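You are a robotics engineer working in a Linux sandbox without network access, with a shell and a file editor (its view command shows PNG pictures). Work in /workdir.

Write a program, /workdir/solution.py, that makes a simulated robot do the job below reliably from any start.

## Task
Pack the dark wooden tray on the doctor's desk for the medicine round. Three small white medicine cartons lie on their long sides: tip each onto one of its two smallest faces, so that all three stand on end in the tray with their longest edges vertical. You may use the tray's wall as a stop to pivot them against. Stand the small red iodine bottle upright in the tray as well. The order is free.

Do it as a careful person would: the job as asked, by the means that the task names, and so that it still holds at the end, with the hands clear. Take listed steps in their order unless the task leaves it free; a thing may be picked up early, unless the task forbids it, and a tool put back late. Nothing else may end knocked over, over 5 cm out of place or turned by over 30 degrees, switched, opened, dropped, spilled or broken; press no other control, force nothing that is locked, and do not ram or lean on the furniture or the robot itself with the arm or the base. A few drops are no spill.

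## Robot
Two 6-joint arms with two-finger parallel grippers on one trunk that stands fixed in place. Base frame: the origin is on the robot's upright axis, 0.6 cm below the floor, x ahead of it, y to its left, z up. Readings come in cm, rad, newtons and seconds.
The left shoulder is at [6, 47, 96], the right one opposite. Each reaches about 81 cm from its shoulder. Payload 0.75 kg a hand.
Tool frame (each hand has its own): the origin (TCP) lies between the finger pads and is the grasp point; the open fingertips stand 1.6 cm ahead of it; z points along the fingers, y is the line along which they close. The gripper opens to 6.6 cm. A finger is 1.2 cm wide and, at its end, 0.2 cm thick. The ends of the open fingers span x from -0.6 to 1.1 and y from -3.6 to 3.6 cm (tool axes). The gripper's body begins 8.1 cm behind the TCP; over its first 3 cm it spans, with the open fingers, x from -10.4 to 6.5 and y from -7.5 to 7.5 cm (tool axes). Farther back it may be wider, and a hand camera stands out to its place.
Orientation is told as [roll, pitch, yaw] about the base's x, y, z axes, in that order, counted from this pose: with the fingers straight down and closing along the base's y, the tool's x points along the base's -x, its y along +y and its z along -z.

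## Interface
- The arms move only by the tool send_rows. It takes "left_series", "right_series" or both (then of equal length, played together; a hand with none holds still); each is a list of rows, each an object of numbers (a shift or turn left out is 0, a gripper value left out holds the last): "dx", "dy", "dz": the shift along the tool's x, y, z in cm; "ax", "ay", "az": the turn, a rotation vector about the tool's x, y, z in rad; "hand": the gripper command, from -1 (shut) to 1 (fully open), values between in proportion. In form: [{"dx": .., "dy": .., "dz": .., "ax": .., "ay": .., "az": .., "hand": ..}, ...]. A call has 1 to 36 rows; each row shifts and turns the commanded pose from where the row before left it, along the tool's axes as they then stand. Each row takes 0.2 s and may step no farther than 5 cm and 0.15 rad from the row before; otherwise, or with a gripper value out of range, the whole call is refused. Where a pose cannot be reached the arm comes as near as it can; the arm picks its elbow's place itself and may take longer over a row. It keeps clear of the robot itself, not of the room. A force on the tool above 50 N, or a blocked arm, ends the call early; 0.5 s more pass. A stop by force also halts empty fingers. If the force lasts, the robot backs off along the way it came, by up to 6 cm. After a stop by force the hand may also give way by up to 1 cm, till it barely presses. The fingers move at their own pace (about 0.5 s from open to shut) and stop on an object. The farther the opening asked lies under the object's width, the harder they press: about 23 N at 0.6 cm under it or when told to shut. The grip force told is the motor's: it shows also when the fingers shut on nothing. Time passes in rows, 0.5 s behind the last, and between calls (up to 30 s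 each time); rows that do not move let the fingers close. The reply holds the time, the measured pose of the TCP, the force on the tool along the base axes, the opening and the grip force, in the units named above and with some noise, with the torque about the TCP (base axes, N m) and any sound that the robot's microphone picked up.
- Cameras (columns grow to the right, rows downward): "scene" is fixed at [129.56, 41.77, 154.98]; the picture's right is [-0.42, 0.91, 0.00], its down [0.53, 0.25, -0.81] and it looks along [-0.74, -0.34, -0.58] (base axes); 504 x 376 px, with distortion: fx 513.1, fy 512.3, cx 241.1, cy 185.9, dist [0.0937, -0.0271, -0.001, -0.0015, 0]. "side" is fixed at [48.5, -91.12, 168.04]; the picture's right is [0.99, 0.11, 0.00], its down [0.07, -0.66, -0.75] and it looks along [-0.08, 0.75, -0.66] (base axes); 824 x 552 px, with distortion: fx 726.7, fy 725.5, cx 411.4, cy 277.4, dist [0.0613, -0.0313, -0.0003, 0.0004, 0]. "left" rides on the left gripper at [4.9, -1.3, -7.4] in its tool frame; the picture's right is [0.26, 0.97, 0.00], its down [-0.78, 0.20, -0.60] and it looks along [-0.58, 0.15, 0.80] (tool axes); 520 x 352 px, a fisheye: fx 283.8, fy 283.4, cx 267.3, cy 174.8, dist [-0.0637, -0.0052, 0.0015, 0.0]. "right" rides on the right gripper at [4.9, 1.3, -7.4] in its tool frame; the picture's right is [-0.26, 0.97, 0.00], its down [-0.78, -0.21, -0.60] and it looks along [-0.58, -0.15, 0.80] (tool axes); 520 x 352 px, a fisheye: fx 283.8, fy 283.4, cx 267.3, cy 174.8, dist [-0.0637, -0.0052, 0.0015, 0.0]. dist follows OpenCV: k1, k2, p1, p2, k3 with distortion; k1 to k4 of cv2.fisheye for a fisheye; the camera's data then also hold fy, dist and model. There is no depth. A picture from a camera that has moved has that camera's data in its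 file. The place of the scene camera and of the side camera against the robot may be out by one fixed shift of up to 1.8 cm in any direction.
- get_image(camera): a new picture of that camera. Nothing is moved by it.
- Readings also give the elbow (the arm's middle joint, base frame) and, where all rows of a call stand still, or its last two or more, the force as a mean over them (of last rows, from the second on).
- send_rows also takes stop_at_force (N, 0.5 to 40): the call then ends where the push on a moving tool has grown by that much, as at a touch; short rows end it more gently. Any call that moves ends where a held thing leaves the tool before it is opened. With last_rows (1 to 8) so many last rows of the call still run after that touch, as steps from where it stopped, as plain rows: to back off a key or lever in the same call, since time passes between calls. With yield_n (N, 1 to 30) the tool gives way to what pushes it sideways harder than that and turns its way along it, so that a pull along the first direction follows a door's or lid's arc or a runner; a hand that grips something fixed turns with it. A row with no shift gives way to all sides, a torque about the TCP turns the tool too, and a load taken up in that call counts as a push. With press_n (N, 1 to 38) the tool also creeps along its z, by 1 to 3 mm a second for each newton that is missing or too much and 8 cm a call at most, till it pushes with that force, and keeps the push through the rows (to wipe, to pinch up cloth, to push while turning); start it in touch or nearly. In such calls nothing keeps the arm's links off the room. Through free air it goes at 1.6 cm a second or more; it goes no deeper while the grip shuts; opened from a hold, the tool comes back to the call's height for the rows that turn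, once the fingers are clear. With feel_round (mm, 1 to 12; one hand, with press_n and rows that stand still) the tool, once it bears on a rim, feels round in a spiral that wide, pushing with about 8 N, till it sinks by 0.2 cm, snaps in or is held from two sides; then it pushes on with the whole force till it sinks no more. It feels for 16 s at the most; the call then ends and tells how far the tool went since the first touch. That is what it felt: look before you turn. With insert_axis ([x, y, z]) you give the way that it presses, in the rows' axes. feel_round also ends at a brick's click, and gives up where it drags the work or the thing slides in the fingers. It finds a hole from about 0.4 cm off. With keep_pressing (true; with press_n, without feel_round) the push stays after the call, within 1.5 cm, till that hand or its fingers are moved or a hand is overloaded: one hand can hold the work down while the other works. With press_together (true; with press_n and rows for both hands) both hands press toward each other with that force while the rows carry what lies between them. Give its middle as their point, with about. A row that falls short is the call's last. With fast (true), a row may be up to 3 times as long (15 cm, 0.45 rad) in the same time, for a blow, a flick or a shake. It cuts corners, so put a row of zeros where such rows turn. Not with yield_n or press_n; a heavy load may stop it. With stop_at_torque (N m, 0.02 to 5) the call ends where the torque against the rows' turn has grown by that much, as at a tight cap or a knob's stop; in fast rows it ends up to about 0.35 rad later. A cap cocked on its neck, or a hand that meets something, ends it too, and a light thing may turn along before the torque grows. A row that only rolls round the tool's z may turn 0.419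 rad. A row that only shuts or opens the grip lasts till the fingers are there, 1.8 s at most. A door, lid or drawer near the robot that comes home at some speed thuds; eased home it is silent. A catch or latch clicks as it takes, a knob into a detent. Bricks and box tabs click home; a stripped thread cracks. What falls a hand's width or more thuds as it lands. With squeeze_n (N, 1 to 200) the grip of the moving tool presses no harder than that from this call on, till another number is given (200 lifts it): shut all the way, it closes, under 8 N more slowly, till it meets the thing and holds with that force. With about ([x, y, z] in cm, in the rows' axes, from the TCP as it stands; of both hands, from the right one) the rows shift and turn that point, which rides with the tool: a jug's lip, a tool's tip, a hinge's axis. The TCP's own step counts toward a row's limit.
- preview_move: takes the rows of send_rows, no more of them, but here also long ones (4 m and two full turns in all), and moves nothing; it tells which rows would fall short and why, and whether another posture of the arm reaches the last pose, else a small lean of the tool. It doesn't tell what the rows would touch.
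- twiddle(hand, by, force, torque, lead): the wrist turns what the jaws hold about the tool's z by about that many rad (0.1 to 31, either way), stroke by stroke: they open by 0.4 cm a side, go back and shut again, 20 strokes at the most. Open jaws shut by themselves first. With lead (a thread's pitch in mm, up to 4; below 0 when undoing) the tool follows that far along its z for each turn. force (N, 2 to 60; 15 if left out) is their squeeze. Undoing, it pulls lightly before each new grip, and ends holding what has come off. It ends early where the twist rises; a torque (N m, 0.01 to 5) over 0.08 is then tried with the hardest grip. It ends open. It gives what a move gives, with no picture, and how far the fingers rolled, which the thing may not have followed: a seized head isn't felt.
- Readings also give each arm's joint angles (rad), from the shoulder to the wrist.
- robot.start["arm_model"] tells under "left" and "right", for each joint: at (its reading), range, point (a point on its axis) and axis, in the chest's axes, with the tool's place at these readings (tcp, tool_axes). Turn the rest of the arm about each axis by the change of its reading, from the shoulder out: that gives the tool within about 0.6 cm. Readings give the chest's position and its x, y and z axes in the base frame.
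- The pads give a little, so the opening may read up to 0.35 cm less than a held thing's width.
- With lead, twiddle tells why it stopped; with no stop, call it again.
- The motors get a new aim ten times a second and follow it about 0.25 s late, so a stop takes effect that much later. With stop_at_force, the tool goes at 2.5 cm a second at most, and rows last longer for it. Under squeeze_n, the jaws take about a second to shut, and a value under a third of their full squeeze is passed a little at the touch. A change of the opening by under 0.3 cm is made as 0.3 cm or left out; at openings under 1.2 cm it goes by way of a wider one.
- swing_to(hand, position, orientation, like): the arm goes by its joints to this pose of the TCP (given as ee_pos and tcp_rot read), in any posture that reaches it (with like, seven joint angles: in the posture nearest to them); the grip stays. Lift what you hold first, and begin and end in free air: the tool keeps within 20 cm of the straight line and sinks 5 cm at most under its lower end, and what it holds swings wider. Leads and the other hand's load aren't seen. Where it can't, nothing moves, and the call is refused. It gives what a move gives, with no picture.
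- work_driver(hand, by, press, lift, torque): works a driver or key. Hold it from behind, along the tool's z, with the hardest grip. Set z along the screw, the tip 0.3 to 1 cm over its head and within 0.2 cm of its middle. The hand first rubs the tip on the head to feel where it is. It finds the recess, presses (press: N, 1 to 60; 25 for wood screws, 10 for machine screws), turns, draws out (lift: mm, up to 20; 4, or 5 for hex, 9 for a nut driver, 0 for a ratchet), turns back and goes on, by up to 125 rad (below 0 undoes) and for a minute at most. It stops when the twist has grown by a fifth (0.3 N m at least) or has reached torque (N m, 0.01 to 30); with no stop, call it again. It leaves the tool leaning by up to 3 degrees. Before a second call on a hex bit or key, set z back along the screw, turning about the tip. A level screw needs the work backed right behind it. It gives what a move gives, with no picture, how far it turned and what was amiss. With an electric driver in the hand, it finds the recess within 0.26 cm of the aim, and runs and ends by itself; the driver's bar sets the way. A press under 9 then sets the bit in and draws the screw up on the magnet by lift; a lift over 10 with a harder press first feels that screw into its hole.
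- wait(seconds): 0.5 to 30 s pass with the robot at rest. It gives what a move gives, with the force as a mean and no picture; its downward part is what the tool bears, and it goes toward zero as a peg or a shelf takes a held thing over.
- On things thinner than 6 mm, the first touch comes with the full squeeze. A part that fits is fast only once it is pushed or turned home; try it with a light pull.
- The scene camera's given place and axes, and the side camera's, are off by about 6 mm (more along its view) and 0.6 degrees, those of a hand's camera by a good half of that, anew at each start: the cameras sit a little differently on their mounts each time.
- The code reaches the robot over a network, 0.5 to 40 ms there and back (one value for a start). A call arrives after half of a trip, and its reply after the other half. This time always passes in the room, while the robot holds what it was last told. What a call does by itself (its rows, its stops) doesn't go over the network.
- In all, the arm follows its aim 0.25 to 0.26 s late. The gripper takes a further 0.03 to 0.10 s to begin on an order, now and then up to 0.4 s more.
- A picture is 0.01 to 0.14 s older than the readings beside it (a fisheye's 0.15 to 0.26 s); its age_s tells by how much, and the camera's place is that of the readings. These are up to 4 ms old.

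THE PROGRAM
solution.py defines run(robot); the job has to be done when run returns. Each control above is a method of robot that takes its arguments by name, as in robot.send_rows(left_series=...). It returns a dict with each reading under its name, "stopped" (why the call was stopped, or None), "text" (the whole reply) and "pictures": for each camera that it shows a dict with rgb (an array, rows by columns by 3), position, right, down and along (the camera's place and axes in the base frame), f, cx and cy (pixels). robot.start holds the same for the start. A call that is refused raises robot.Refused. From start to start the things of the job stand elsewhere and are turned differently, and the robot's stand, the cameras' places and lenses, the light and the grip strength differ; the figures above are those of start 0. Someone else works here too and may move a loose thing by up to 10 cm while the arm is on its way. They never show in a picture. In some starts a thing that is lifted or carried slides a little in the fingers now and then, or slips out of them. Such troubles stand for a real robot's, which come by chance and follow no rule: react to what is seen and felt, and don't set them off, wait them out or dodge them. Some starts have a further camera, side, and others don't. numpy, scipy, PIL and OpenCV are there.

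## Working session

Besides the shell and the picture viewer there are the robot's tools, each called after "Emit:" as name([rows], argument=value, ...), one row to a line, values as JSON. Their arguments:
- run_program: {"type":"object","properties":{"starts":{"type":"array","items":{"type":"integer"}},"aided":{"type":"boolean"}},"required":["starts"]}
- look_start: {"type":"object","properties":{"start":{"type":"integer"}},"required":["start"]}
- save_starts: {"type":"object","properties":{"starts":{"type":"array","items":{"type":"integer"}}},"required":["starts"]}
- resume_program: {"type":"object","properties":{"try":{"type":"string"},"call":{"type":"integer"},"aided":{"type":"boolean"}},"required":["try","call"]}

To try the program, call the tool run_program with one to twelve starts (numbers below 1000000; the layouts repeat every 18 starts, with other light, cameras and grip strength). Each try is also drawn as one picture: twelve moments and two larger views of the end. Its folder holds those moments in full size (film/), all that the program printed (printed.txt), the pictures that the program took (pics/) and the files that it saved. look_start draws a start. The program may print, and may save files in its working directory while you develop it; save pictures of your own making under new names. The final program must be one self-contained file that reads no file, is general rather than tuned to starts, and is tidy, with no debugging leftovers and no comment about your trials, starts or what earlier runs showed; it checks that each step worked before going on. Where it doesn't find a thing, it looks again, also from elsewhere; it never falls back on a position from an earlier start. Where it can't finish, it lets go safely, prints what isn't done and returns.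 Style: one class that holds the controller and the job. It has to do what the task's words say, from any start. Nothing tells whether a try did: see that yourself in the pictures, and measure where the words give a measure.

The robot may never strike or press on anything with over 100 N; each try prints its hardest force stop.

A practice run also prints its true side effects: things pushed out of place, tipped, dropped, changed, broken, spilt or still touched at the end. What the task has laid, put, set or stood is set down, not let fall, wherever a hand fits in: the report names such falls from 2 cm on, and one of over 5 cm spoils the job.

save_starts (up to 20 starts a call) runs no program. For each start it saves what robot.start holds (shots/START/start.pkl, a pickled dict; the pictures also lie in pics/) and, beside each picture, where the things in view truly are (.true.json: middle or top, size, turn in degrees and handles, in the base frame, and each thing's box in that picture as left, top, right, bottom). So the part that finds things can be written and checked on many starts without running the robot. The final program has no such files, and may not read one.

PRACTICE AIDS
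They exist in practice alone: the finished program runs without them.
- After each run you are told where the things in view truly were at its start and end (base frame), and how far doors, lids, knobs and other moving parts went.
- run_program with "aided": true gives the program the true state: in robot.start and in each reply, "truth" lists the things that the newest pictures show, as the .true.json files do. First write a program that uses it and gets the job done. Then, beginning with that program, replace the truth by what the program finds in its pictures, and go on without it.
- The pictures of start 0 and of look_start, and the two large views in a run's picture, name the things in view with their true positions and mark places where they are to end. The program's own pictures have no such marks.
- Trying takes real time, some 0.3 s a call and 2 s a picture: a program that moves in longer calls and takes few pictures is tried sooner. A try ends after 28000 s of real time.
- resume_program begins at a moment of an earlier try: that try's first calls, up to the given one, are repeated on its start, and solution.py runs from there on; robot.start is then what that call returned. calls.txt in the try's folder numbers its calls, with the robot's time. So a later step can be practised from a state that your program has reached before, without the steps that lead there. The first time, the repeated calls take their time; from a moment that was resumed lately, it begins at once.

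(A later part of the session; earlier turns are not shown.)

```bash
cd /workdir; sed -n 1100,1406p solution.py
```

```text
        """The kinds of the things that are neither found nor in a hand."""
        kinds = list(KINDS)
        for thing in self.things + self.loads():
            kinds.remove(thing.kind)
        return kinds

    def adjust(self, views, reaches):
        """Fit the tray and all resting things to the pictures."""
        for thing in self.things:
            tether(thing, self.tray, [2, 2, 0.1], [0.02, 0.02, 0.5])
        self.fit(views, [self.tray] + self.things, reaches)

    def find_things(self, views):
        """Find the cartons and the bottle, the plainest first; then take a closer look at each."""
        area = [(x, y, 0) for x in np.arange(-35, TRAY_X, 1.5) for y in np.arange(-30, 31, 1.5)]
        shortlists = self.shortlists(views, self.tray.p + area @ self.tray.R.T, 1, SEARCHES)
        while self.missing():
            self.things.append(self.best_thing(self.without(views, self.things), shortlists, self.missing()))
        for view in views:
            if view.name not in self.mounts:
                self.aim(view, 0.03)
        self.adjust(views, [1, 1, 0.7, 0.5, 0.4, 0.3, 0.2])
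        for index, thing in enumerate(self.things):
            clear = self.without(views, self.all_but(thing))
            self.things[index] = self.best_thing(clear, self.shortlists(clear, thing.p + square(3, 1), 2, SEARCHES),
                                                 [thing.kind])
        self.things = [thing for thing in self.things if thing.belief > FOUND]
        self.adjust(views, [0.5, 0.4, 0.3, 0.2, 0.15, 0.1])

    def make_out(self, views):
        """Work out the whole scene from these pictures; False if they don't show the tray."""
        self.register(views)
        self.find_things(views)
        if self.belief_in(views, self.tray, 0.3) < PLAIN:
            self.tray, self.things = None, []
            return False
        for view in views:
            if view.name in self.arms:
                self.note_sighting(self.arms[view.name], view.q, view.anchor)
            else:
                self.mounts[view.name] = pose(view.p, view.R)
        return True

    # ------------------------------------------------------------------ looking from close by

    def seek_hand(self, views, own, loads):
        """Search round where a hand is believed to be for the pose that the pictures bear out best."""
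        tool, spread = own.anchor, np.array([1.0, 0.7, 0.55, 0.03, 0.03, 0.03])

        def score(moves, margin):
            sights = [(own, body.kind, *counter_moved(body, tool.p, moves)) for body in [self.tray] + self.things]
            sights += [(view, load.kind, *moved(load, tool.p, moves))
                       for load in loads for view in views if view is not own]
            likenesses = [self.likeness(*sight, margin) for sight in sights]
            return (sum([1, 0.3, 3, 0][:len(likeness)] @ likeness for likeness in likenesses)
                    - 2 * ((moves / spread) ** 2).sum(axis=1))

        best = search(score, np.zeros(6), spread, ((1.0, 1.0), (0.5, 0.8), (0.3, 0.6), (0.15, 0.45)))
        make_move([tool, own] + loads, tool.p, best)

    def follow_load(self, own):
        """Find how the load has slid in the fingers since the last look, by where its print now lies."""
        grip, tool = self.grip, own.anchor
        load, shape, last = grip.thing, self.shapes[grip.thing.kind].label, grip.last_view
        was = chain(last.anchor, grip.held)
        eyes, before = (last.p - was.p) @ was.R - shape.points, project(last, was.p + shape.points @ was.R.T)
        shown = (eyes * shape.normals).sum(axis=1) > 0.4 * np.linalg.norm(eyes, axis=1)
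        shown &= sample(last.free, before) > 0.99
        ways = np.kron(np.eye(2), tool.R.T) * np.c_[[1, 0.25, 1, 0.06, 0.25, 0.08]]

        def score(slides, blur):
            places, axes = moved(load, tool.p, slides @ ways)
            now = project(own, np.float32(places[:, None] + shape.points[shown] @ axes.transpose(0, 2, 1)))
            old, new = sample(pattern(last, blur), before[shown]), sample(pattern(own, blur), now)
            return (new @ old / np.sqrt(old @ old * (new * new).sum(axis=1) + 1e-6)
                    - 0.03 * np.log(1 + (slides ** 2).sum(axis=1) / 0.3 ** 2))

        put(load, chain(tool, grip.held))
        sinks = np.outer([0, 0, 1.5, 3], np.r_[-tool.R[2] * [1, 0, 1], 0, 0, 0])
        best = search(score, sinks, np.ones(6), ((0.8, 7), (0.4, 5), (0.25, 4), (0.15, 3), (0.07, 2)), 1600)
        make_move([load], tool.p, best @ ways)
        if load.round and not self.spans(grip):
            load.p = load.p - load.R[:, 2] * max(CAP_HOLD - (tool.p - load.p) @ load.R[:, 2], 0)
        grip.held, grip.last_view = chain(inverse(tool), load), own

    def belief_in(self, views, body, caution):
        """How well the pictures show a body where it is believed to be."""
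        likeness = sum(self.likeness(view, body.kind, body.p[None], body.R[None], 0.5) for view in views)
        return self.belief(likeness, caution)[0]

    def doubt(self, views, thing):
        """How much more plainly the pictures show a thing elsewhere than in its place, times how far off that is."""
        views = self.without(views, self.all_but(thing) + self.loads())
        shortlists = self.shortlists(views, thing.p + square(10.5, 1.5), 1, [(thing.kind, thing.posture)])
        rival = self.best_thing(views, shortlists, [thing.kind])
        off = distance(rival.p + self.shapes[thing.kind].points @ rival.R.T, thing).max()
        return (rival.belief - self.belief_in(views, thing, 1.0)) * min(off, 2.5)

    def track(self, arm, target=None):
        """Find anew, by what stands around, where a hand is. False if the things are not where they were."""
        views = [self.take_view(name) for name in self.cameras]
        own, loads = views[self.cameras.index(arm.name)], self.loads()
        tether(self.tray, BASE, 0.05, 0.002)
        for thing in self.things:
            tether(thing, self.tray, 0.15, 0.02)
        for load in loads:
            self.follow_load(own)
            tether(load, own.anchor, [0.3, 0.2, 0.3], 0.03)
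        for view in views:
            self.paint(view)
        self.seek_hand(views, own, loads)
        self.fit(views, [self.tray] + self.things + loads, [0.5, 0.4, 0.3, 0.2, 0.15, 0.1])
        for load in loads:
            self.grip.held = chain(inverse(own.anchor), load)
        if target and self.doubt(views, target) > TARGET_MOVED:
            return False
        if self.wary and (self.belief_in(views, self.tray, 0.3) < IN_PLACE
                          or any(self.doubt(views, thing) > OTHER_MOVED for thing in self.all_but(target))):
            self.wary = False
            return False
        self.note_sighting(arm, own.q, own.anchor)
        return True

    # ------------------------------------------------------------------ the job

    def withdraw(self, arm):
        """Take a hand up and home, and open it if it is empty."""
        if abs(arm.q - arm.home).max() > 0.1:
            if self.tray:
                self.go_straight(arm, raised(self.tool_of(arm), 3), 1.5)
            if not (self.tray and self.travel(arm, self.tool_of(arm, arm.home))):
                tool = self.tool_of(arm)
                self.go_straight(arm, raised(tool, max(DESK_HEIGHT + 24 - tool.p[2], 0)), 1.5)
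                self.follow(arm, self.sweep(arm, arm.q, arm.home), 3.0)
        if arm.opening < FULL_OPENING - 0.3 and not (self.still_held() and self.grip.arm is arm):
            self.set_jaws(arm, FULL_OPENING)

    def look_round(self, lookouts):
        """Pictures from each hand at some of its lookouts and at home, and from the fixed cameras."""
        views = []
        for arm in self.arms.values():
            for q in arm.lookouts[lookouts] + [arm.home]:
                self.follow(arm, self.sweep(arm, arm.q, q), 2.0 if self.grip else 3.5)
                views.append(self.take_view(arm.name, hide_load=True))
        return views + [self.take_view(name, hide_load=True) for name in self.cameras if name not in self.arms]

    def survey(self):
        """Find the tray and the things, from further lookouts if one is missed or unclear."""
        for arm in self.arms.values():
            self.withdraw(arm)
        for lookouts, enough in ((slice(0, 2), PLAIN), (slice(0, 4), FOUND), (slice(1, 4), FOUND)):
            views = self.look_round(lookouts)
            self.still_held()
            if self.make_out(views) and not self.missing() and all(thing.belief > enough for thing in self.things):
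                break
        self.desk_spots = self.desk_spots or [thing.p for thing in self.things if not self.in_tray(thing.p)]

    @staticmethod
    def spans(grip):
        """Whether the fingers stand as far apart as the part that they are meant to hold is wide; a carton may give."""
        return -0.45 < grip.width - grip.arm.opening < (0.75 if grip.thing.round else 1.3)

    def still_held(self):
        """Whether a load is still between the fingers; where these feel none, they are shut to make sure."""
        if self.grip:
            arm = self.grip.arm
            self.send(arm, [{"dx": 0.0}] * 3)
            if not arm.loaded:
                self.set_jaws(arm, 0.0)
            if arm.opening < EMPTY:
                print(f"A {self.grip.thing.kind} slipped out of the fingers.")
                self.slipped.add(self.grip.thing.kind)
                self.grip = None
        return self.grip is not None

    def close_on(self, grip):
        """Close the jaws on a thing, no farther than it takes to hold it. If that fails, open them and return False."""
        arm, kind = grip.arm, grip.thing.kind
        for bite in BITES[kind]:
            opening = max(grip.width - bite, 0.0)
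            if opening:
                self.set_jaws(arm, opening + JAW_STEP, squeeze_n=SQUEEZE[kind])
            self.set_jaws(arm, opening, squeeze_n=SQUEEZE[kind])
            firm = arm.squeeze > FIRM
            if firm and self.spans(grip):
                return True
            self.set_jaws(arm, grip.opening)
            if firm:
                break
        return False

    def reach_for(self, grip):
        """Put the open fingers round a thing, looking at it twice on the way; False if that fails."""
        arm, thing = grip.arm, grip.thing
        self.set_jaws(arm, grip.opening)
        if not self.travel(arm, backed_off(grip.tool, HOVER["pick"])):
            return False
        for heights in ((HOVER["pick"], 2.5), (2.5, 0.0)):
            found = self.track(arm, thing)
            grip.tool = chain(thing, inverse(grip.held))
            if not (found and all(self.settle(arm, backed_off(grip.tool, height)) for height in heights)):
                self.go_straight(arm, backed_off(self.tool_of(arm), 4))
                return False
        return True

    def pick_up(self, grip):
        """Take a thing and lift it; if it slides far in the fingers, put it back. True if it is held in the end."""
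        arm, thing = grip.arm, grip.thing
        if not self.reach_for(grip):
            return False
        tool = self.tool_of(arm)
        if not self.close_on(grip):
            self.go_straight(arm, backed_off(tool, HOVER["pick"]))
            return False
        grip.held = taken = squared(chain(inverse(tool), thing), thing)
        grip.last_view, grip.attempts = self.take_view(arm.name), 0
        self.grip, self.things, self.wary = grip, self.all_but(thing), True
        self.go_straight(arm, raised(tool, HOVER["pick"]))
        if self.still_held():
            self.follow_load(self.take_view(arm.name))
            if not self.spans(grip) or np.linalg.norm(inverse(grip.held).p - inverse(taken).p) > 1.0:
                self.lower(arm, tool, self.tool_of(arm).p[2] - tool.p[2] - 1.2)
                self.release(arm)
        return self.grip is not None

    def lower(self, arm, tool, start):
        """Lower the load from this height over a pose; True once it bears: the hand lags, or slides past the pose."""
        self.settle(arm, raised(tool, start))
        arm.touching, borne = True, False
        for height in np.arange(start - 0.6, -3.0, -0.4):
            if self.tool_of(arm).p[2] - tool.p[2] < height:
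                continue
            going = arm.loaded and self.go_straight(arm, raised(tool, height), 0.4)
            borne = not -1.4 < self.tool_of(arm).p[2] - tool.p[2] < height + 0.7
            if borne or not going:
                break
        arm.touching = False
        return borne and self.tool_of(arm).p[2] - tool.p[2] < start - 0.1

    def release(self, arm):
        """Open the fingers and take them up and off the load, which has been set down."""
        grip, tool = self.grip, self.tool_of(arm)
        self.set_jaws(arm, min(grip.width + 3.0, FULL_OPENING))
        self.grip, self.wary = None, True
        self.things.append(put(grip.thing, chain(tool, grip.held)))
        self.set_spots.append(grip.thing.p)
        self.go_straight(arm, raised(tool, 5.5))

    def put_down(self):
        """Carry the load to the best place and set it down. Where it has slid, plan anew; at other trouble, stop."""
        grip, arm = self.grip, self.grip.arm
        while step := grip.attempts < 5 and self.tray and self.next_step():
            grip.attempts, place = grip.attempts + 1, step[1]
            arrived = self.travel(arm, raised(place.tool, HOVER["place"]))
            if not self.still_held() or arrived and not self.track(arm):
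                return
            exact = self.set_down(grip, place.upright, *place.spot).tool
            if np.linalg.norm(exact.p - place.tool.p) < 1.2 and abs(exact.R - place.tool.R).max() < 0.15:
                if arrived and self.settle(arm, raised(exact, HOVER["place"])) and self.lower(arm, exact, 1.6):
                    self.release(arm)
                else:
                    self.setbacks.append(place.tool)
                return
        self.put_back()

    def put_back(self):
        """Set the load down where it was taken from."""
        grip, arm = self.grip, self.grip.arm
        if not (self.tray and self.travel(arm, raised(grip.tool, HOVER["pick"]))):
            self.withdraw(arm)
            self.follow(arm, self.sweep(arm, arm.q, self.joints_for(arm, raised(grip.tool, 14))), 2.0)
        self.lower(arm, grip.tool, 4.0)
        self.release(arm)
        self.setbacks.append(grip.tool)

    def undone(self):
        """What is left of the job by the last survey, or has gone wrong with it."""
        if not self.tray:
            return ["the tray was not found"]
        left = [thing.kind for thing in self.things if not self.stands_in_tray(thing)]
        return ([f"a {kind} was not found" for kind in self.missing()]
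                + [f"a {kind} doesn't stand in the tray" for kind in left]
                + (["something was heard to crack"] if self.cracked else []))

    def pack(self):
        """Look, take one thing a step further, and so on till the pictures show all of them standing in the tray."""
        for rounds_left in range(MOST_ROUNDS, -1, -1):
            self.survey()
            if not self.grip:
                step = self.tray and rounds_left and self.next_step()
                if not step:
                    break
                if not self.pick_up(step[0]):
                    self.setbacks.append(step[0].tool)
                    continue
            if rounds_left:
                self.put_down()
            else:
                self.put_back()
        for arm in self.arms.values():
            self.withdraw(arm)
        undone = self.undone()
        print("Not done: " + "; ".join(undone) if undone else "All three cartons and the bottle stand in the tray.")


def run(robot):
    TrayPacker(robot).pack()
```

Emit:
run_program(starts=[93,94,95,96,97,98,100,101,102,103,105,106], aided=false)

```text
start 93: the program ran to its end; ended at 364 s after 229 calls; force stops 0; side effects: none; picture: runs/065_start93/film.png
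truly, at the start (base frame, cm): medicine box middle [31.6, -20.2, 76.9], turned 143.0 degrees; wooden tray middle [49.9, 1.0, 77.6], turned -92.0 degrees; medicine box middle [29.6, -0.8, 76.9], turned -46.0 degrees; medicine box middle [25.6, 15.9, 76.9], turned 94.0 degrees; iodine bottle middle [28.8, 23.3, 78.7], turned 178.0 degrees; wooden tray top [49.9, 1.0, 75.7], turned -92.0 degrees; mouse mat middle [51.2, 1.6, 74.5], turned -162.0 degrees; keyboard three key middle [65.7, 14.9, 76.0], slid to -0.0 (shut 0.0, open 0.2); keyboard six key middle [65.6, 12.8, 76.1], slid to -0.0 (shut 0.0, open 0.2); keyboard nine key middle [65.5, 10.7, 76.2], slid to -0.0 (shut 0.0, open 0.2); keyboard two key middle [67.8, 14.7, 76.0], slid to -0.0 (shut 0.0, open 0.2); keyboard five key middle [67.7, 12.6, 76.1], slid to -0.0 (shut 0.0, open 0.2); pen middle [68.1, 22.6, 74.9], turned 178.0 degrees
truly, at the end (base frame, cm): medicine box middle [55.4, -6.0, 79.6], turned -19.0 degrees; wooden tray middle [49.9, 1.0, 77.6], turned -92.0 degrees; medicine box middle [44.8, -2.2, 79.6], turned 161.0 degrees; medicine box middle [55.8, 7.8, 79.6], turned -19.0 degrees; iodine bottle middle [44.2, 8.5, 79.9], turned -100.0 degrees; wooden tray top [49.9, 1.0, 75.7], turned -92.0 degrees
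truly, parts that move: keyboard three key slides from 0 (shut) to 2 (open) mm: -0 at the start, -0 to -0 on the way, -0 at the end; keyboard six key slides from 0 (shut) to 2 (open) mm: -0 at the start, -0 to -0 on the way, -0 at the end; keyboard nine key slides from 0 (shut) to 2 (open) mm: -0 at the start, -0 to -0 on the way, -0 at the end; keyboard two key slides from 0 (shut) to 2 (open) mm: -0 at the start, -0 to -0 on the way, -0 at the end; keyboard five key slides from 0 (shut) to 2 (open) mm: -0 at the start, -0 to -0 on the way, -0 at the end; desk upper drawer slides from 0 (shut) to 330 (open) mm: 0 at the start, 0 to 0 on the way, 0 at the end; keyboard eight key slides from 0 (shut) to 2 (open) mm: -0 at the start, -0 to -0 on the way, -0 at the end; keyboard seven key slides from 0 (shut) to 2 (open) mm: -0 at the start, -0 to -0 on the way, -0 at the end
All three cartons and the bottle stand in the tray.

start 94: the program ran to its end; ended at 419 s after 257 calls; force stops 0; side effects: none; picture: runs/065_start94/film.png
truly, at the start (base frame, cm): medicine box middle [33.2, -14.1, 76.5], turned 14.0 degrees; wooden tray middle [50.0, 0.1, 77.1], turned -88.0 degrees; medicine box middle [29.1, -4.8, 76.5], turned 41.0 degrees; medicine box middle [32.2, 9.1, 76.5], turned -21.0 degrees; iodine bottle middle [26.9, 16.0, 78.2], turned 150.0 degrees; wooden tray top [50.0, 0.1, 75.3], turned -88.0 degrees; mouse mat middle [51.3, 0.8, 74.1], turned -158.0 degrees
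truly, at the end (base frame, cm): medicine box middle [55.9, -6.6, 79.1], turned 169.0 degrees; wooden tray middle [50.0, 0.1, 77.1], turned -88.0 degrees; medicine box middle [45.2, -3.9, 79.1], turned 169.0 degrees; medicine box middle [55.4, 3.6, 79.1], turned 169.0 degrees; iodine bottle middle [44.7, 6.7, 79.5], turned -120.0 degrees; wooden tray top [50.0, 0.1, 75.3], turned -88.0 degrees
truly, parts that move: desk upper drawer slides from 0 (shut) to 330 (open) mm: 0 at the start, 0 to 0 on the way, 0 at the end; keyboard nine key slides from 0 (shut) to 2 (open) mm: -0 at the start, -0 to -0 on the way, -0 at the end; keyboard six key slides from 0 (shut) to 2 (open) mm: -0 at the start, -0 to -0 on the way, -0 at the end; keyboard three key slides from 0 (shut) to 2 (open) mm: -0 at the start, -0 to -0 on the way, -0 at the end; keyboard eight key slides from 0 (shut) to 2 (open) mm: -0 at the start, -0 to -0 on the way, -0 at the end; keyboard five key slides from 0 (shut) to 2 (open) mm: -0 at the start, -0 to -0 on the way, -0 at the end; keyboard two key slides from 0 (shut) to 2 (open) mm: -0 at the start, -0 to -0 on the way, -0 at the end; keyboard seven key slides from 0 (shut) to 2 (open) mm: -0 at the start, -0 to -0 on the way, -0 at the end
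All three cartons and the bottle stand in the tray.

start 95: the program ran to its end; ended at 383 s after 238 calls; force stops 0; side effects: none; picture: runs/065_start95/film.png
truly, at the start (base frame, cm): medicine box middle [28.0, -17.9, 77.0], turned 66.0 degrees; wooden tray middle [51.5, 0.7, 77.7], turned -92.0 degrees; medicine box middle [36.3, -1.3, 77.0], turned -96.0 degrees; medicine box middle [28.9, -5.5, 77.0], turned -145.0 degrees; iodine bottle middle [30.1, 22.2, 78.7], turned -171.0 degrees; wooden tray top [51.5, 0.7, 75.8], turned -92.0 degrees; mouse mat middle [52.8, 1.3, 74.6], turned -162.0 degrees
truly, at the end (base frame, cm): medicine box middle [46.6, 1.3, 79.7], turned 156.0 degrees; wooden tray middle [51.5, 0.7, 77.7], turned -92.0 degrees; medicine box middle [53.5, -6.2, 79.7], turned -24.0 degrees; medicine box middle [57.1, 4.0, 79.7], turned -24.0 degrees; iodine bottle middle [50.5, 7.4, 80.0], turned -117.0 degrees; wooden tray top [51.5, 0.7, 75.8], turned -92.0 degrees
truly, parts that move: desk upper drawer slides from 0 (shut) to 330 (open) mm: 0 at the start, 0 to 0 on the way, 0 at the end; keyboard nine key slides from 0 (shut) to 2 (open) mm: -0 at the start, -0 to -0 on the way, -0 at the end; keyboard six key slides from 0 (shut) to 2 (open) mm: -0 at the start, -0 to -0 on the way, -0 at the end; keyboard three key slides from 0 (shut) to 2 (open) mm: -0 at the start, -0 to -0 on the way, -0 at the end; keyboard eight key slides from 0 (shut) to 2 (open) mm: -0 at the start, -0 to -0 on the way, -0 at the end; keyboard five key slides from 0 (shut) to 2 (open) mm: -0 at the start, -0 to -0 on the way, -0 at the end; keyboard two key slides from 0 (shut) to 2 (open) mm: -0 at the start, -0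 to -0 on the way, -0 at the end; keyboard seven key slides from 0 (shut) to 2 (open) mm: -0 at the start, -0 to -0 on the way, -0 at the end
All three cartons and the bottle stand in the tray.

start 96: the program ran to its end; ended at 374 s after 230 calls; force stops 0; side effects: none; picture: runs/065_start96/film.png
truly, at the start (base frame, cm): medicine box middle [42.3, -12.6, 76.7], turned 79.0 degrees; wooden tray middle [58.5, -2.3, 77.4], turned -95.0 degrees; medicine box middle [42.9, 0.9, 76.7], turned 63.0 degrees; medicine box middle [41.7, 11.4, 76.7], turned -144.0 degrees; iodine bottle middle [37.5, 20.3, 78.5], turned 8.0 degrees; wooden tray top [58.5, -2.3, 75.6], turned -95.0 degrees
truly, at the end (base frame, cm): medicine box middle [53.2, -8.8, 79.4], turned 164.0 degrees; wooden tray middle [58.5, -2.3, 77.4], turned -95.0 degrees; medicine box middle [63.9, -6.2, 79.4], turned -16.0 degrees; medicine box middle [60.9, 0.8, 79.4], turned 164.0 degrees; iodine bottle middle [54.5, 5.3, 79.8], turned 75.0 degrees; wooden tray top [58.5, -2.3, 75.6], turned -95.0 degrees
truly, parts that move: desk upper drawer slides from 0 (shut) to 330 (open) mm: 0 at the start, 0 to 0 on the way, 0 at the end; keyboard nine key slides from 0 (shut) to 2 (open) mm: -0 at the start, -0 to -0 on the way, -0 at the end; keyboard six key slides from 0 (shut) to 2 (open) mm: -0 at the start, -0 to -0 on the way, -0 at the end; keyboard three key slides from 0 (shut) to 2 (open) mm: -0 at the start, -0 to -0 on the way, -0 at the end; keyboard eight key slides from 0 (shut) to 2 (open) mm: -0 at the start, -0 to -0 on the way, -0 at the end; keyboard five key slides from 0 (shut) to 2 (open) mm: -0 at the start, -0 to -0 on the way, -0 at the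 end; keyboard two key slides from 0 (shut) to 2 (open) mm: -0 at the start, -0 to -0 on the way, -0 at the end; keyboard seven key slides from 0 (shut) to 2 (open) mm: -0 at the start, -0 to -0 on the way, -0 at the end
All three cartons and the bottle stand in the tray.

start 97: the program ran to its end; ended at 376 s after 235 calls; force stops 0; side effects: none; picture: runs/065_start97/film.png
truly, at the start (base frame, cm): medicine box middle [35.2, -17.8, 77.5], turned -122.0 degrees; wooden tray middle [52.7, 4.6, 78.2], turned -83.0 degrees; medicine box middle [31.4, -5.2, 77.5], turned -54.0 degrees; medicine box middle [34.1, 5.0, 77.5], turned -53.0 degrees; iodine bottle middle [28.0, 15.4, 79.2], turned 120.0 degrees; wooden tray top [52.7, 4.6, 76.3], turned -83.0 degrees; mouse mat middle [53.9, 5.4, 75.1], turned -153.0 degrees; keyboard nine key middle [66.7, 16.4, 76.8], slid to -0.0 (shut 0.0, open 0.2); keyboard six key middle [66.5, 18.5, 76.7], slid to -0.0 (shut 0.0, open 0.2); keyboard three key middle [66.3, 20.6, 76.6], slid to -0.0 (shut 0.0, open 0.2)
truly, at the end (base frame, cm): medicine box middle [58.7, 2.0, 80.2], turned -19.0 degrees; wooden tray middle [52.7, 4.6, 78.2], turned -83.0 degrees; medicine box middle [50.9, 8.3, 80.2], turned 161.0 degrees; medicine box middle [48.5, -2.6, 80.2], turned 161.0 degrees; iodine bottle middle [46.6, 14.1, 80.5], turned 42.0 degrees; wooden tray top [52.7, 4.6, 76.3], turned -83.0 degrees
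truly, parts that move: keyboard nine key slides from 0 (shut) to 2 (open) mm: -0 at the start, -0 to -0 on the way, -0 at the end; keyboard six key slides from 0 (shut) to 2 (open) mm: -0 at the start, -0 to -0 on the way, -0 at the end; keyboard three key slides from 0 (shut) to 2 (open) mm: -0 at the start, -0 to -0 on the way, -0 at the end; desk upper drawer slides from 0 (shut) to 330 (open) mm: 0 at the start, 0 to 0 on the way, 0 at the end; keyboard eight key slides from 0 (shut) to 2 (open) mm: -0 at the start, -0 to -0 on the way, -0 at the end; keyboard seven key slides from 0 (shut) to 2 (open) mm: -0 at the start, -0 to -0 on the way, -0 at the end; keyboard five key slides from 0 (shut) to 2 (open) mm: -0 at the start, -0 to -0 on the way, -0 at the end; keyboard print key slides from 0 (shut) to 2 (open) mm: -0 at the start, -0 to -0 on the way, -0 at the end
All three cartons and the bottle stand in the tray.

start 98: the program ran to its end; ended at 389 s after 237 calls; force stops 0; side effects: none; picture: runs/065_start98/film.png
truly, at the start (base frame, cm): medicine box middle [38.4, -21.6, 76.9], turned -176.0 degrees; wooden tray middle [58.2, -8.4, 77.6], turned -96.0 degrees; medicine box middle [38.4, -12.7, 76.9], turned 5.0 degrees; medicine box middle [37.6, -2.1, 76.9], turned 38.0 degrees; iodine bottle middle [41.8, 7.3, 78.7], turned 127.0 degrees; wooden tray top [58.2, -8.4, 75.8], turned -96.0 degrees
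truly, at the end (base frame, cm): medicine box middle [57.0, -7.8, 79.6], turned -149.0 degrees; wooden tray middle [58.2, -8.4, 77.6], turned -96.0 degrees; medicine box middle [52.7, -14.8, 79.6], turned 31.0 degrees; medicine box middle [54.2, -0.6, 79.6], turned 31.0 degrees; iodine bottle middle [59.6, -15.4, 80.0], turned 103.0 degrees; wooden tray top [58.2, -8.4, 75.8], turned -96.0 degrees
truly, parts that move: desk upper drawer slides from 0 (shut) to 330 (open) mm: 0 at the start, 0 to 0 on the way, 0 at the end; keyboard nine key slides from 0 (shut) to 2 (open) mm: -0 at the start, -0 to -0 on the way, -0 at the end; keyboard six key slides from 0 (shut) to 2 (open) mm: -0 at the start, -0 to -0 on the way, -0 at the end; keyboard three key slides from 0 (shut) to 2 (open) mm: -0 at the start, -0 to -0 on the way, -0 at the end; keyboard eight key slides from 0 (shut) to 2 (open) mm: -0 at the start, -0 to -0 on the way, -0 at the end; keyboard five key slides from 0 (shut) to 2 (open) mm: -0 at the start, -0 to -0 on the way, -0 at the end; keyboard two key slides from 0 (shut) to 2 (open) mm: -0 at the start, -0 to -0 on the way, -0 at the end; keyboard seven key slides from 0 (shut) to 2 (open) mm: -0 at the start, -0 to -0 on the way, -0 at the end
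All three cartons and the bottle stand in the tray.

start 100: the program ran to its end; ended at 414 s after 256 calls; force stops 0; side effects: none; picture: runs/065_start100/film.png
truly, at the start (base frame, cm): medicine box middle [33.0, -13.5, 76.6], turned 171.0 degrees; wooden tray middle [56.9, -0.9, 77.2], turned -95.0 degrees; medicine box middle [33.4, -4.0, 76.6], turned -93.0 degrees; medicine box middle [38.6, 10.5, 76.6], turned 173.0 degrees; iodine bottle middle [34.3, 23.2, 78.3], turned 88.0 degrees; wooden tray top [56.9, -0.9, 75.4], turned -95.0 degrees
truly, at the end (base frame, cm): medicine box middle [58.7, -4.2, 79.2], turned -29.0 degrees; wooden tray middle [56.9, -0.9, 77.2], turned -95.0 degrees; medicine box middle [51.6, -7.0, 79.2], turned 151.0 degrees; medicine box middle [52.4, 2.9, 79.2], turned -29.0 degrees; iodine bottle middle [53.2, 9.8, 79.6], turned -22.0 degrees; wooden tray top [56.9, -0.9, 75.4], turned -95.0 degrees
truly, parts that move: desk upper drawer slides from 0 (shut) to 330 (open) mm: 0 at the start, 0 to 0 on the way, 0 at the end; keyboard nine key slides from 0 (shut) to 2 (open) mm: -0 at the start, -0 to -0 on the way, -0 at the end; keyboard six key slides from 0 (shut) to 2 (open) mm: -0 at the start, -0 to -0 on the way, -0 at the end; keyboard eight key slides from 0 (shut) to 2 (open) mm: -0 at the start, -0 to -0 on the way, -0 at the end; keyboard five key slides from 0 (shut) to 2 (open) mm: -0 at the start, -0 to -0 on the way, -0 at the end; keyboard three key slides from 0 (shut) to 2 (open) mm: -0 at the start, -0 to -0 on the way, -0 at the end; keyboard seven key slides from 0 (shut) to 2 (open) mm: -0 at the start, -0 to -0 on the way, -0 at the end; keyboard two key slides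 from 0 (shut) to 2 (open) mm: -0 at the start, -0 to -0 on the way, -0 at the end
All three cartons and the bottle stand in the tray.

start 101: the program ran to its end; ended at 380 s after 231 calls; force stops 0; side effects: none; picture: runs/065_start101/film.png
truly, at the start (base frame, cm): medicine box middle [28.2, -18.5, 76.6], turned 16.0 degrees; wooden tray middle [51.7, -5.4, 77.3], turned -94.0 degrees; medicine box middle [33.6, -6.1, 76.6], turned 74.0 degrees; medicine box middle [27.9, 0.8, 76.6], turned 96.0 degrees; iodine bottle middle [36.7, 18.3, 78.3], turned -70.0 degrees; wooden tray top [51.7, -5.4, 75.4], turned -94.0 degrees
truly, at the end (base frame, cm): medicine box middle [54.2, -2.0, 79.3], turned 167.0 degrees; wooden tray middle [51.7, -5.4, 77.3], turned -94.0 degrees; medicine box middle [56.9, -12.3, 79.3], turned -13.0 degrees; medicine box middle [46.8, -8.2, 79.3], turned -13.0 degrees; iodine bottle middle [47.1, 1.9, 79.6], turned -50.0 degrees; wooden tray top [51.7, -5.4, 75.4], turned -94.0 degrees
truly, parts that move: desk upper drawer slides from 0 (shut) to 330 (open) mm: 0 at the start, 0 to 0 on the way, 0 at the end; keyboard three key slides from 0 (shut) to 2 (open) mm: -0 at the start, -0 to -0 on the way, -0 at the end; keyboard six key slides from 0 (shut) to 2 (open) mm: -0 at the start, -0 to -0 on the way, -0 at the end; keyboard nine key slides from 0 (shut) to 2 (open) mm: -0 at the start, -0 to -0 on the way, -0 at the end; keyboard two key slides from 0 (shut) to 2 (open) mm: -0 at the start, -0 to -0 on the way, -0 at the end; keyboard five key slides from 0 (shut) to 2 (open) mm: -0 at the start, -0 to -0 on the way, -0 at the end; keyboard eight key slides from 0 (shut) to 2 (open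) mm: -0 at the start, -0 to -0 on the way, -0 at the end; keyboard zero key slides from 0 (shut) to 2 (open) mm: -0 at the start, -0 to -0 on the way, -0 at the end
All three cartons and the bottle stand in the tray.

start 102: the program ran to its end; ended at 420 s after 248 calls; force stops 0; side effects: none; picture: runs/065_start102/film.png
truly, at the start (base frame, cm): medicine box middle [32.4, -12.3, 77.2], turned 64.0 degrees; wooden tray middle [49.8, -2.0, 77.9], turned -91.0 degrees; medicine box middle [27.9, -1.4, 77.2], turned -162.0 degrees; medicine box middle [28.2, 7.1, 77.2], turned 108.0 degrees; iodine bottle middle [29.6, 18.1, 79.0], turned -51.0 degrees; wooden tray top [49.8, -2.0, 76.0], turned -91.0 degrees; mouse mat middle [51.1, -1.3, 74.9], turned -161.0 degrees; keyboard six key middle [65.3, 10.0, 76.5], slid to -0.0 (shut 0.0, open 0.2); keyboard three key middle [65.4, 12.1, 76.4], slid to -0.0 (shut 0.0, open 0.2); keyboard nine key middle [65.2, 8.0, 76.6], slid to -0.0 (shut 0.0, open 0.2); desk upper drawer middle [40.9, 7.2, 60.0], slid to 0.0 (shut 0.0, open 33.0); keyboard five key middle [67.4, 10.0, 76.5], slid to -0.0 (shut 0.0, open 0.2); keyboard two key middle [67.5, 12.1, 76.4], slid to -0.0 (shut 0.0, open 0.2); keyboard eight key middle [67.3, 7.9, 76.6], slid to -0.0 (shut 0.0, open 0.2); pen middle [67.6, 19.9, 75.2], turned 179.0 degrees; keyboard four key middle [69.5, 9.9, 76.5], slid to -0.0 (shut 0.0, open 0.2)
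truly, at the end (base frame, cm): medicine box middle [55.4, -5.5, 79.9], turned 160.0 degrees; wooden tray middle [49.8, -2.0, 77.9], turned -91.0 degrees; medicine box middle [55.8, 4.7, 79.9], turned -20.0 degrees; medicine box middle [45.0, -5.6, 79.9], turned 160.0 degrees; iodine bottle middle [45.1, 5.4, 80.3], turned 29.0 degrees; wooden tray top [49.8, -2.0, 76.0], turned -91.0 degrees
truly, parts that move: keyboard six key slides from 0 (shut) to 2 (open) mm: -0 at the start, -0 to -0 on the way, -0 at the end; keyboard three key slides from 0 (shut) to 2 (open) mm: -0 at the start, -0 to -0 on the way, -0 at the end; keyboard nine key slides from 0 (shut) to 2 (open) mm: -0 at the start, -0 to -0 on the way, -0 at the end; desk upper drawer slides from 0 (shut) to 330 (open) mm: 0 at the start, 0 to 0 on the way, 0 at the end; keyboard five key slides from 0 (shut) to 2 (open) mm: -0 at the start, -0 to -0 on the way, -0 at the end; keyboard two key slides from 0 (shut) to 2 (open) mm: -0 at the start, -0 to -0 on the way, -0 at the end; keyboard eight key slides from 0 (shut) to 2 (open) mm: -0 at the start, -0 to -0 on the way, -0 at the end; keyboard four key slides from 0 (shut) to 2 (open) mm: -0 at the start, -0 to -0 on the way, -0 at the end
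All three cartons and the bottle stand in the tray.

start 103: the program ran to its end; ended at 392 s after 239 calls; force stops 0; side effects: none; picture: runs/065_start103/film.png
truly, at the start (base frame, cm): medicine box middle [37.4, -21.5, 77.2], turned -163.0 degrees; wooden tray middle [58.7, -1.2, 77.8], turned -94.0 degrees; medicine box middle [34.6, -1.1, 77.2], turned 86.0 degrees; medicine box middle [38.4, 7.6, 77.2], turned 160.0 degrees; iodine bottle middle [51.0, 20.2, 78.9], turned -102.0 degrees; wooden tray top [58.7, -1.2, 76.0], turned -94.0 degrees; mouse mat middle [60.0, -0.7, 74.8], turned -164.0 degrees
truly, at the end (base frame, cm): medicine box middle [60.6, -1.2, 79.8], turned 152.0 degrees; wooden tray middle [58.7, -1.2, 77.8], turned -94.0 degrees; medicine box middle [53.5, -7.6, 79.8], turned -28.0 degrees; medicine box middle [54.2, 2.2, 79.8], turned 152.0 degrees; iodine bottle middle [54.5, 8.8, 80.2], turned -117.0 degrees; wooden tray top [58.7, -1.2, 76.0], turned -94.0 degrees
truly, parts that move: desk upper drawer slides from 0 (shut) to 330 (open) mm: 0 at the start, 0 to 0 on the way, 0 at the end; keyboard nine key slides from 0 (shut) to 2 (open) mm: -0 at the start, -0 to -0 on the way, -0 at the end; keyboard six key slides from 0 (shut) to 2 (open) mm: -0 at the start, -0 to -0 on the way, -0 at the end; keyboard eight key slides from 0 (shut) to 2 (open) mm: -0 at the start, -0 to -0 on the way, -0 at the end; keyboard three key slides from 0 (shut) to 2 (open) mm: -0 at the start, -0 to -0 on the way, -0 at the end; keyboard five key slides from 0 (shut) to 2 (open) mm: -0 at the start, -0 to -0 on the way, -0 at the end; keyboard seven key slides from 0 (shut) to 2 (open) mm: -0 at the start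, -0 to -0 on the way, -0 at the end; keyboard two key slides from 0 (shut) to 2 (open) mm: -0 at the start, -0 to -0 on the way, -0 at the end
All three cartons and the bottle stand in the tray.

start 105: the program ran to its end; ended at 439 s after 266 calls; force stops 0; side effects: none; picture: runs/065_start105/film.png
truly, at the start (base frame, cm): medicine box middle [37.3, -20.9, 76.2], turned -137.0 degrees; wooden tray middle [56.0, -3.7, 76.8], turned -93.0 degrees; medicine box middle [38.6, -10.2, 76.2], turned -96.0 degrees; medicine box middle [34.5, -1.2, 76.2], turned -1.0 degrees; iodine bottle middle [39.0, 12.7, 77.9], turned 103.0 degrees; wooden tray top [56.0, -3.7, 75.0], turned -93.0 degrees; mouse mat middle [57.4, -3.2, 73.8], turned -163.0 degrees; desk upper drawer middle [47.5, 5.7, 59.0], slid to 0.0 (shut 0.0, open 33.0)
truly, at the end (base frame, cm): medicine box middle [61.6, -7.3, 78.8], turned -16.0 degrees; wooden tray middle [56.0, -3.7, 76.8], turned -93.0 degrees; medicine box middle [58.4, -0.5, 78.8], turned -16.0 degrees; medicine box middle [50.9, -10.1, 78.8], turned 164.0 degrees; iodine bottle middle [51.2, 3.2, 79.2], turned 84.0 degrees; wooden tray top [56.0, -3.7, 75.0], turned -93.0 degrees
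truly, parts that move: desk upper drawer slides from 0 (shut) to 330 (open) mm: 0 at the start, 0 to 0 on the way, 0 at the end; keyboard nine key slides from 0 (shut) to 2 (open) mm: -0 at the start, -0 to -0 on the way, -0 at the end; keyboard six key slides from 0 (shut) to 2 (open) mm: -0 at the start, -0 to -0 on the way, -0 at the end; keyboard eight key slides from 0 (shut) to 2 (open) mm: -0 at the start, -0 to -0 on the way, -0 at the end; keyboard three key slides from 0 (shut) to 2 (open) mm: -0 at the start, -0 to -0 on the way, -0 at the end; keyboard five key slides from 0 (shut) to 2 (open) mm: -0 at the start, -0 to -0 on the way, -0 at the end; keyboard seven key slides from 0 (shut) to 2 (open) mm: -0 at the start, -0 to -0 on the way, -0 at the end; keyboard two key slides from 0 (shut) to 2 (open) mm: -0 at the start, -0 to -0 on the way, -0 at the end
All three cartons and the bottle stand in the tray.

start 106: the program ran to its end; ended at 461 s after 268 calls; force stops 0; side effects: sample box broken; picture: runs/065_start106/film.png
truly, at the start (base frame, cm): medicine box middle [31.0, -6.0, 76.5], turned -11.0 degrees; wooden tray middle [51.3, 2.2, 77.1], turned -84.0 degrees; medicine box middle [29.7, 1.6, 76.5], turned -177.0 degrees; medicine box middle [31.1, 9.1, 76.5], turned -79.0 degrees; iodine bottle middle [36.0, 23.5, 78.2], turned -94.0 degrees; wooden tray top [51.3, 2.2, 75.3], turned -84.0 degrees; mouse mat middle [52.5, 3.0, 74.1], turned -154.0 degrees; desk upper drawer middle [41.5, 10.3, 59.3], slid to 0.0 (shut 0.0, open 33.0); keyboard nine key middle [65.5, 13.8, 75.8], slid to -0.0 (shut 0.0, open 0.2); keyboard six key middle [65.4, 15.9, 75.7], slid to -0.0 (shut 0.0, open 0.2); keyboard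 eight key middle [67.6, 13.9, 75.8], slid to -0.0 (shut 0.0, open 0.2)
truly, at the end (base frame, cm): medicine box middle [57.2, -0.6, 79.1], turned 168.0 degrees; wooden tray middle [51.3, 2.2, 77.1], turned -84.0 degrees; medicine box middle [47.0, -5.2, 79.1], turned -12.0 degrees; medicine box middle [56.3, 9.6, 79.1], turned 168.0 degrees; iodine bottle middle [46.2, 8.7, 79.5], turned -51.0 degrees; wooden tray top [51.3, 2.2, 75.3], turned -84.0 degrees
truly, parts that move: desk upper drawer slides from 0 (shut) to 330 (open) mm: 0 at the start, 0 to 0 on the way, 0 at the end; keyboard nine key slides from 0 (shut) to 2 (open) mm: -0 at the start, -0 to -0 on the way, -0 at the end; keyboard six key slides from 0 (shut) to 2 (open) mm: -0 at the start, -0 to -0 on the way, -0 at the end; keyboard eight key slides from 0 (shut) to 2 (open) mm: -0 at the start, -0 to -0 on the way, -0 at the end; keyboard three key slides from 0 (shut) to 2 (open) mm: -0 at the start, -0 to -0 on the way, -0 at the end; keyboard five key slides from 0 (shut) to 2 (open) mm: -0 at the start, -0 to -0 on the way, -0 at the end; keyboard seven key slides from 0 (shut) to 2 (open) mm: -0 at the start, -0 to -0 on the way, -0 at the end; keyboard two key slides from 0 (shut) to 2 (open) mm: -0 at the start, -0 to -0 on the way, -0 at the end
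Not done: something was heard to crack
```

```bash
cd /workdir; ls runs/065_start106; cat runs/065_start106/printed.txt; grep -n -i -E "crack|squeeze|hand" runs/065_start106/calls.txt | cut -c1-260 | head -80
```

```text
calls.txt
film
film.png
pics
printed.txt
solution.py
Not done: something was heard to crack
```

View /workdir/runs/065_start106/film.png

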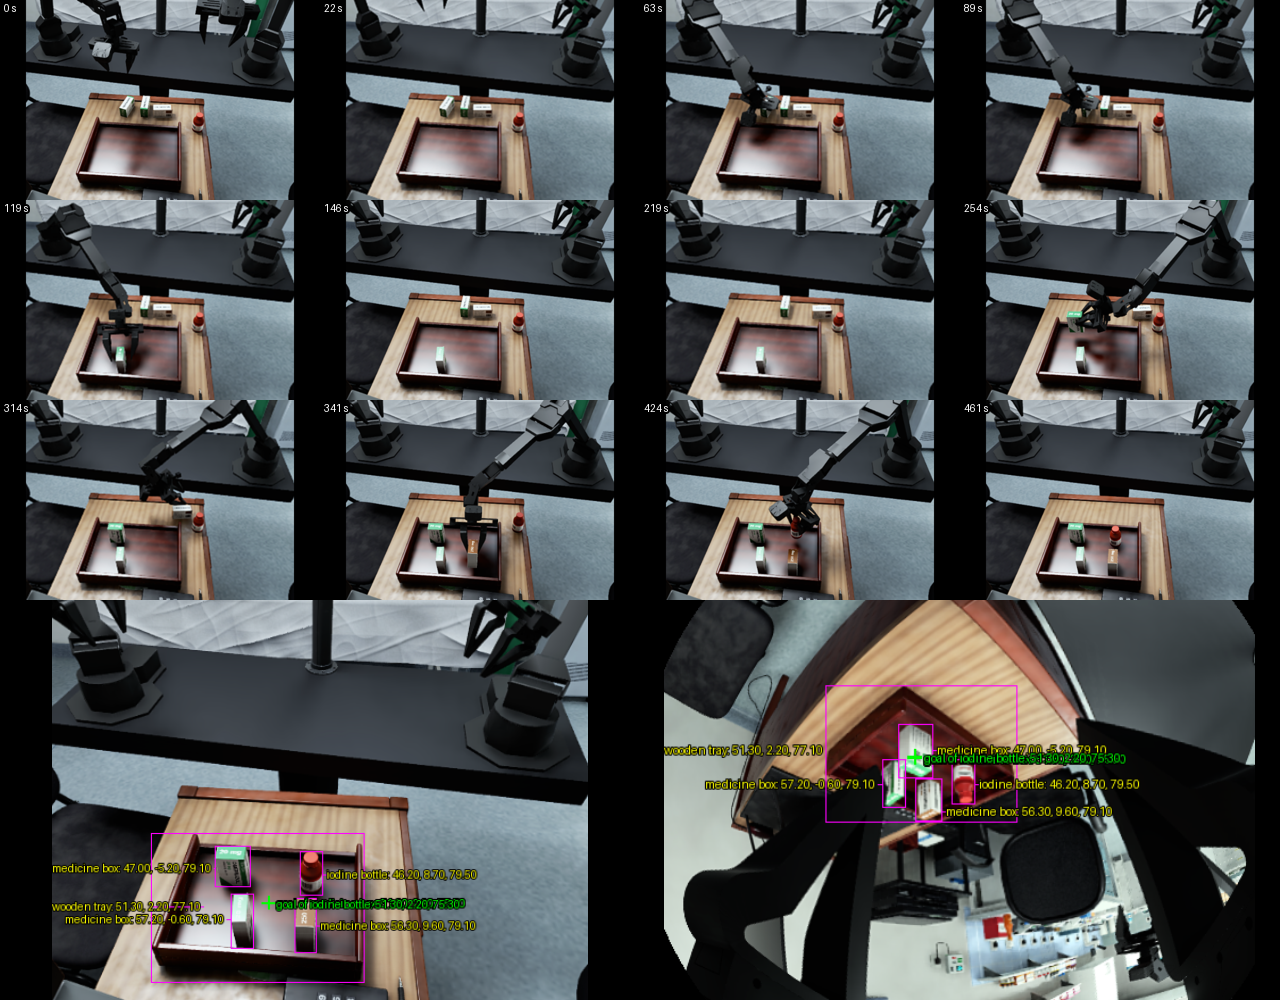

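```bash
cd /workdir; head -5 runs/065_start106/calls.txt | cut -c1-300; cat dev/tap.py; cat dev/logs.py; cat dev/build.sh; ls dev
```

```text
1 1.0 s send_rows
2 4.3 s send_rows
3 5.2 s send_rows
4 8.8 s send_rows
5 11.1 s send_rows


import pickle, time, traceback
np.set_printoptions(precision=1,suppress=True,linewidth=200,floatmode='fixed')
def loose(tr): return [t for t in tr or [] if 'centre' in t and t['name'][:3] in('med','iod','woo')]
def slim(r):
    r=dict(r); r['truth']=loose(r.get('truth'))
    r['pictures']={k:{**p,'rgb':cv2.imencode('.png',p['rgb'])[1]} for k,p in r.get('pictures',{}).items()}
    return r
class Tap:
    def __init__(s,robot): s.robot=robot; s.start=robot.start; s.Refused=robot.Refused; s.log=[('start',{},slim(robot.start))]; s.seen=[]
    def get_image(s,**k):
        r=s.robot.get_image(**k); s.log.append(('get_image',k,slim(r))); s.seen.append(loose(r.get('truth'))); return r
    def send_rows(s,**k):
        try: r=s.robot.send_rows(**k)
        except s.Refused as e: print('REFUSED',e); s.log.append(('send_rows',k,None)); raise
        s.log.append(('send_rows',k,slim({**r,'pictures':{}}))); s.last=r; return r
class Noted(TrayPacker):
    out=None; loud=True
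    def note(s,*a):
        print(f'[{len(s.robot.log)-1}]',*a,file=s.out,flush=True)
        if s.loud and str(a[0])[:1]=='!': print(*a)
    def true(s,n): return list({tuple(t['centre']):t for x in s.robot.seen[-n:] for t in x}.values())
    def err(s,thing,n):
        tr=s.true(n); T=[t for t in tr if t['name'][0]=='w']
        if T: s.T=pose(np.array(T[0]['centre'])-[0,0,3.2],about_z(math.radians(T[0]['yaw']+90)))
        tr=[t for t in tr if t['name'][0]=='mi'[thing.round]]
        if not tr: return ''
        p=chain(s.T,chain(inverse(s.tray),thing)).p; x=min(tr,key=lambda t:np.linalg.norm(p-t['centre']))
        return f"err {p-x['centre']} tilt {x['tilt']} h {x['foot_top_z'][1]-x['foot_top_z'][0]:.1f} foot {x['foot_top_z'][0]-s.T.p[2]:.1f}"
    def make_out(s,views):
        t0=time.process_time(); ok=super().make_out(views)
        s.note('survey' if ok and not s.missing() else '!survey incomplete',f'{time.process_time()-t0:.0f}s',s.tray and s.tray.p)
        for t in s.things: s.note('    ',t.kind,t.posture,chain(inverse(s.tray),t).p[:2],f'bel {t.belief:.2f}',s.err(t,len(views)))
        return ok
    def next_step(s):
        t0=time.process_time(); st=super().next_step()
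        if st:
            g,pl=st; s.note('plan' if pl.upright else '!relay',f'{time.process_time()-t0:.0f}s',g.thing.kind,g.thing.posture,g.arm.name,'held',g.held.p,f'open {g.opening:.1f} endlean {np.degrees(s.lean_for(g,pl.upright)):.0f} m {g.merit:.1f} room {g.room:.1f}',chain(inverse(s.tray),pl.thing).p[:2],f'head {np.degrees(pl.spot[2]):.0f}')
        return st
    def doubt(s,views,body):
        b=super().doubt(views,body); s.bel.append(f'{b:.2f}'); return b
    def track(s,arm,target=None):
        cameras=s.cameras; s.bel=[]; before=s.tool_of(arm); ok=super().track(arm,target); t=target or s.grip.thing; now=s.tool_of(arm)
        s.note('  track' if ok else '!changed',len(cameras),'by',now.p-before.p,f'{np.degrees(np.linalg.norm(turn_between(before.R,now.R))):.1f}','bel',*s.bel,s.err(t,len(cameras))); return ok
    def follow_load(s,own):
        h=s.grip.held; super().follow_load(own); d=s.grip.held.p-h.p; a=np.degrees(turn_between(h.R,s.grip.held.R))
        s.note('!slid' if np.linalg.norm(d)>0.8 or abs(a[1])>8 else '  slide',d,a)
    def settle(s,arm,tool):
        ok=super().settle(arm,tool); s.note('    settle' if ok else '!unsettled',s.tool_of(arm).p-tool.p,f'{np.degrees(np.linalg.norm(turn_between(tool.R,s.tool_of(arm).R))):.1f}'); return ok
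    def travel(s,arm,tool):
        ok=super().travel(arm,tool)
        if not ok: s.note('!travel failed')
        return ok
    def lower(s,arm,tool,h):
        s.steps=[]; s.z0=tool.p[2]; ok=super().lower(arm,tool,h); s.note('  lowered' if ok else '!not borne',s.tool_of(arm).p-tool.p,*s.steps); return ok
    def go_straight(s,arm,tool,pace=1.0):
        s.z1=tool.p[2]; return super().go_straight(arm,tool,pace)
    def set_jaws(s,arm,opening,**o):
        super().set_jaws(arm,opening,**o)
        if o or not opening: s.note('  shut',arm.opening,arm.squeeze,f'ask {opening:.2f}')
    def pick_up(s,g):
        ok=super().pick_up(g)
        if not ok: s.note('!pick failed',g.arm.opening)
        return ok
    def send(s,arm,rows,**o):
        c=arm.command; ok=super().send(arm,rows,**o)
        if 'heard' in s.robot.last['text']: s.note('!'+[l for l in s.robot.last['text'].split('\n') if 'heard' in l][0])
        if arm.touching: s.steps.append(f'{s.z1-s.z0:.1f}:{s.tool_of(arm).p[2]-s.z0:.2f}/{arm.squeeze:.1f}')
        if not ok: s.note('!stop',s.robot.last['stopped'],(100*(arm.q-c)).round())
        return ok
def run(robot):
    tap=Tap(robot); Noted.out=open('notes.txt','w')
    try: Noted(tap).pack()
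    finally:
        for i in range(0,len(tap.log),120): pickle.dump(tap.log[i:i+120],open(f'log{i//120:02}.pkl','wb'))
import pickle,glob,cv2,numpy as np
def getlog(run):
    d=glob.glob(f'/workdir/runs/{run}')[0]
    return [e for f in sorted(glob.glob(d+'/log0*.pkl')) for e in pickle.load(open(f,'rb'))]
def pic(r):
    (k,p),=r['pictures'].items(); return k,{**p,'rgb':cv2.imdecode(p['rgb'],1)}
#!/bin/bash
cd /workdir/dev
python - "$@" <<'PY'
import sys
parts=[open(f).read().strip('\n') for f in ['p0_head.py','p0b_shapes.py','p3_init.py','p1_arm.py','p2_plan.py','p5_vision.py','p6_job.py']]
s='\n\n\n'.join(parts[:3])+'\n\n'+'\n\n'.join(parts[3:])+'\n'
open('clean.py','w').write(s)
open('../solution.py','w').write(s+''.join(open(f).read() for f in sys.argv[1:]))
PY
python -m py_compile ../solution.py && rm -rf ../__pycache__ && wc -l ../solution.py
a.txt
aided1.py
aided2.py
aided3.py
b.txt
build.sh
cam.py
clean.py
clean_022.py
clean_058.py
data.py
devlib.py
drop.py
edit.py
explore1.py
job1.py
job2.py
kin.py
lab.py
logs.py
noside.py
old
p0_head.py
p0b_shapes.py
p1_arm.py
p2_plan.py
p3_init.py
p5_vision.py
p6_job.py
replay.py
sq.py
sq10.py
sq11.py
sq2.py
sq3.py
sq4.py
sq5.py
sq6.py
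sq7.py
sq8.py
sq9.py
st.py
states
stats.py
sv.py
svs
swing.py
t1.py
t10.py
t11.py
t12.py
t13.py
t14.py
t15.py
t16.py
t17.py
t18.py
t19.py
t2.py
t20.py
t21.py
t22.py
t23.py
t24.py
t25.py
t26.py
t27.py
t28.py
t29.py
t3.py
t30.py
t31.py
t32.py
t33.py
t34.py
t35.py
t36.py
t4.py
t40.py
t41.py
t42.py
t43.py
t44.py
t45.py
t46.py
t47.py
t48.py
t49.py
t5.py
t50.py
t51.py
t52.py
t53.py
t54.py
t55.py
t56.py
t57.py
t58.py
t59.py
t6.py
t60.py
t61.py
t62.py
t63.py
t7.py
t8.py
t9.py
tap.py
try.sh
ts.py
```

```bash
cd /workdir/dev; cp clean.py clean_065.py; ./build.sh tap.py
```

```text
1482 ../solution.py
```

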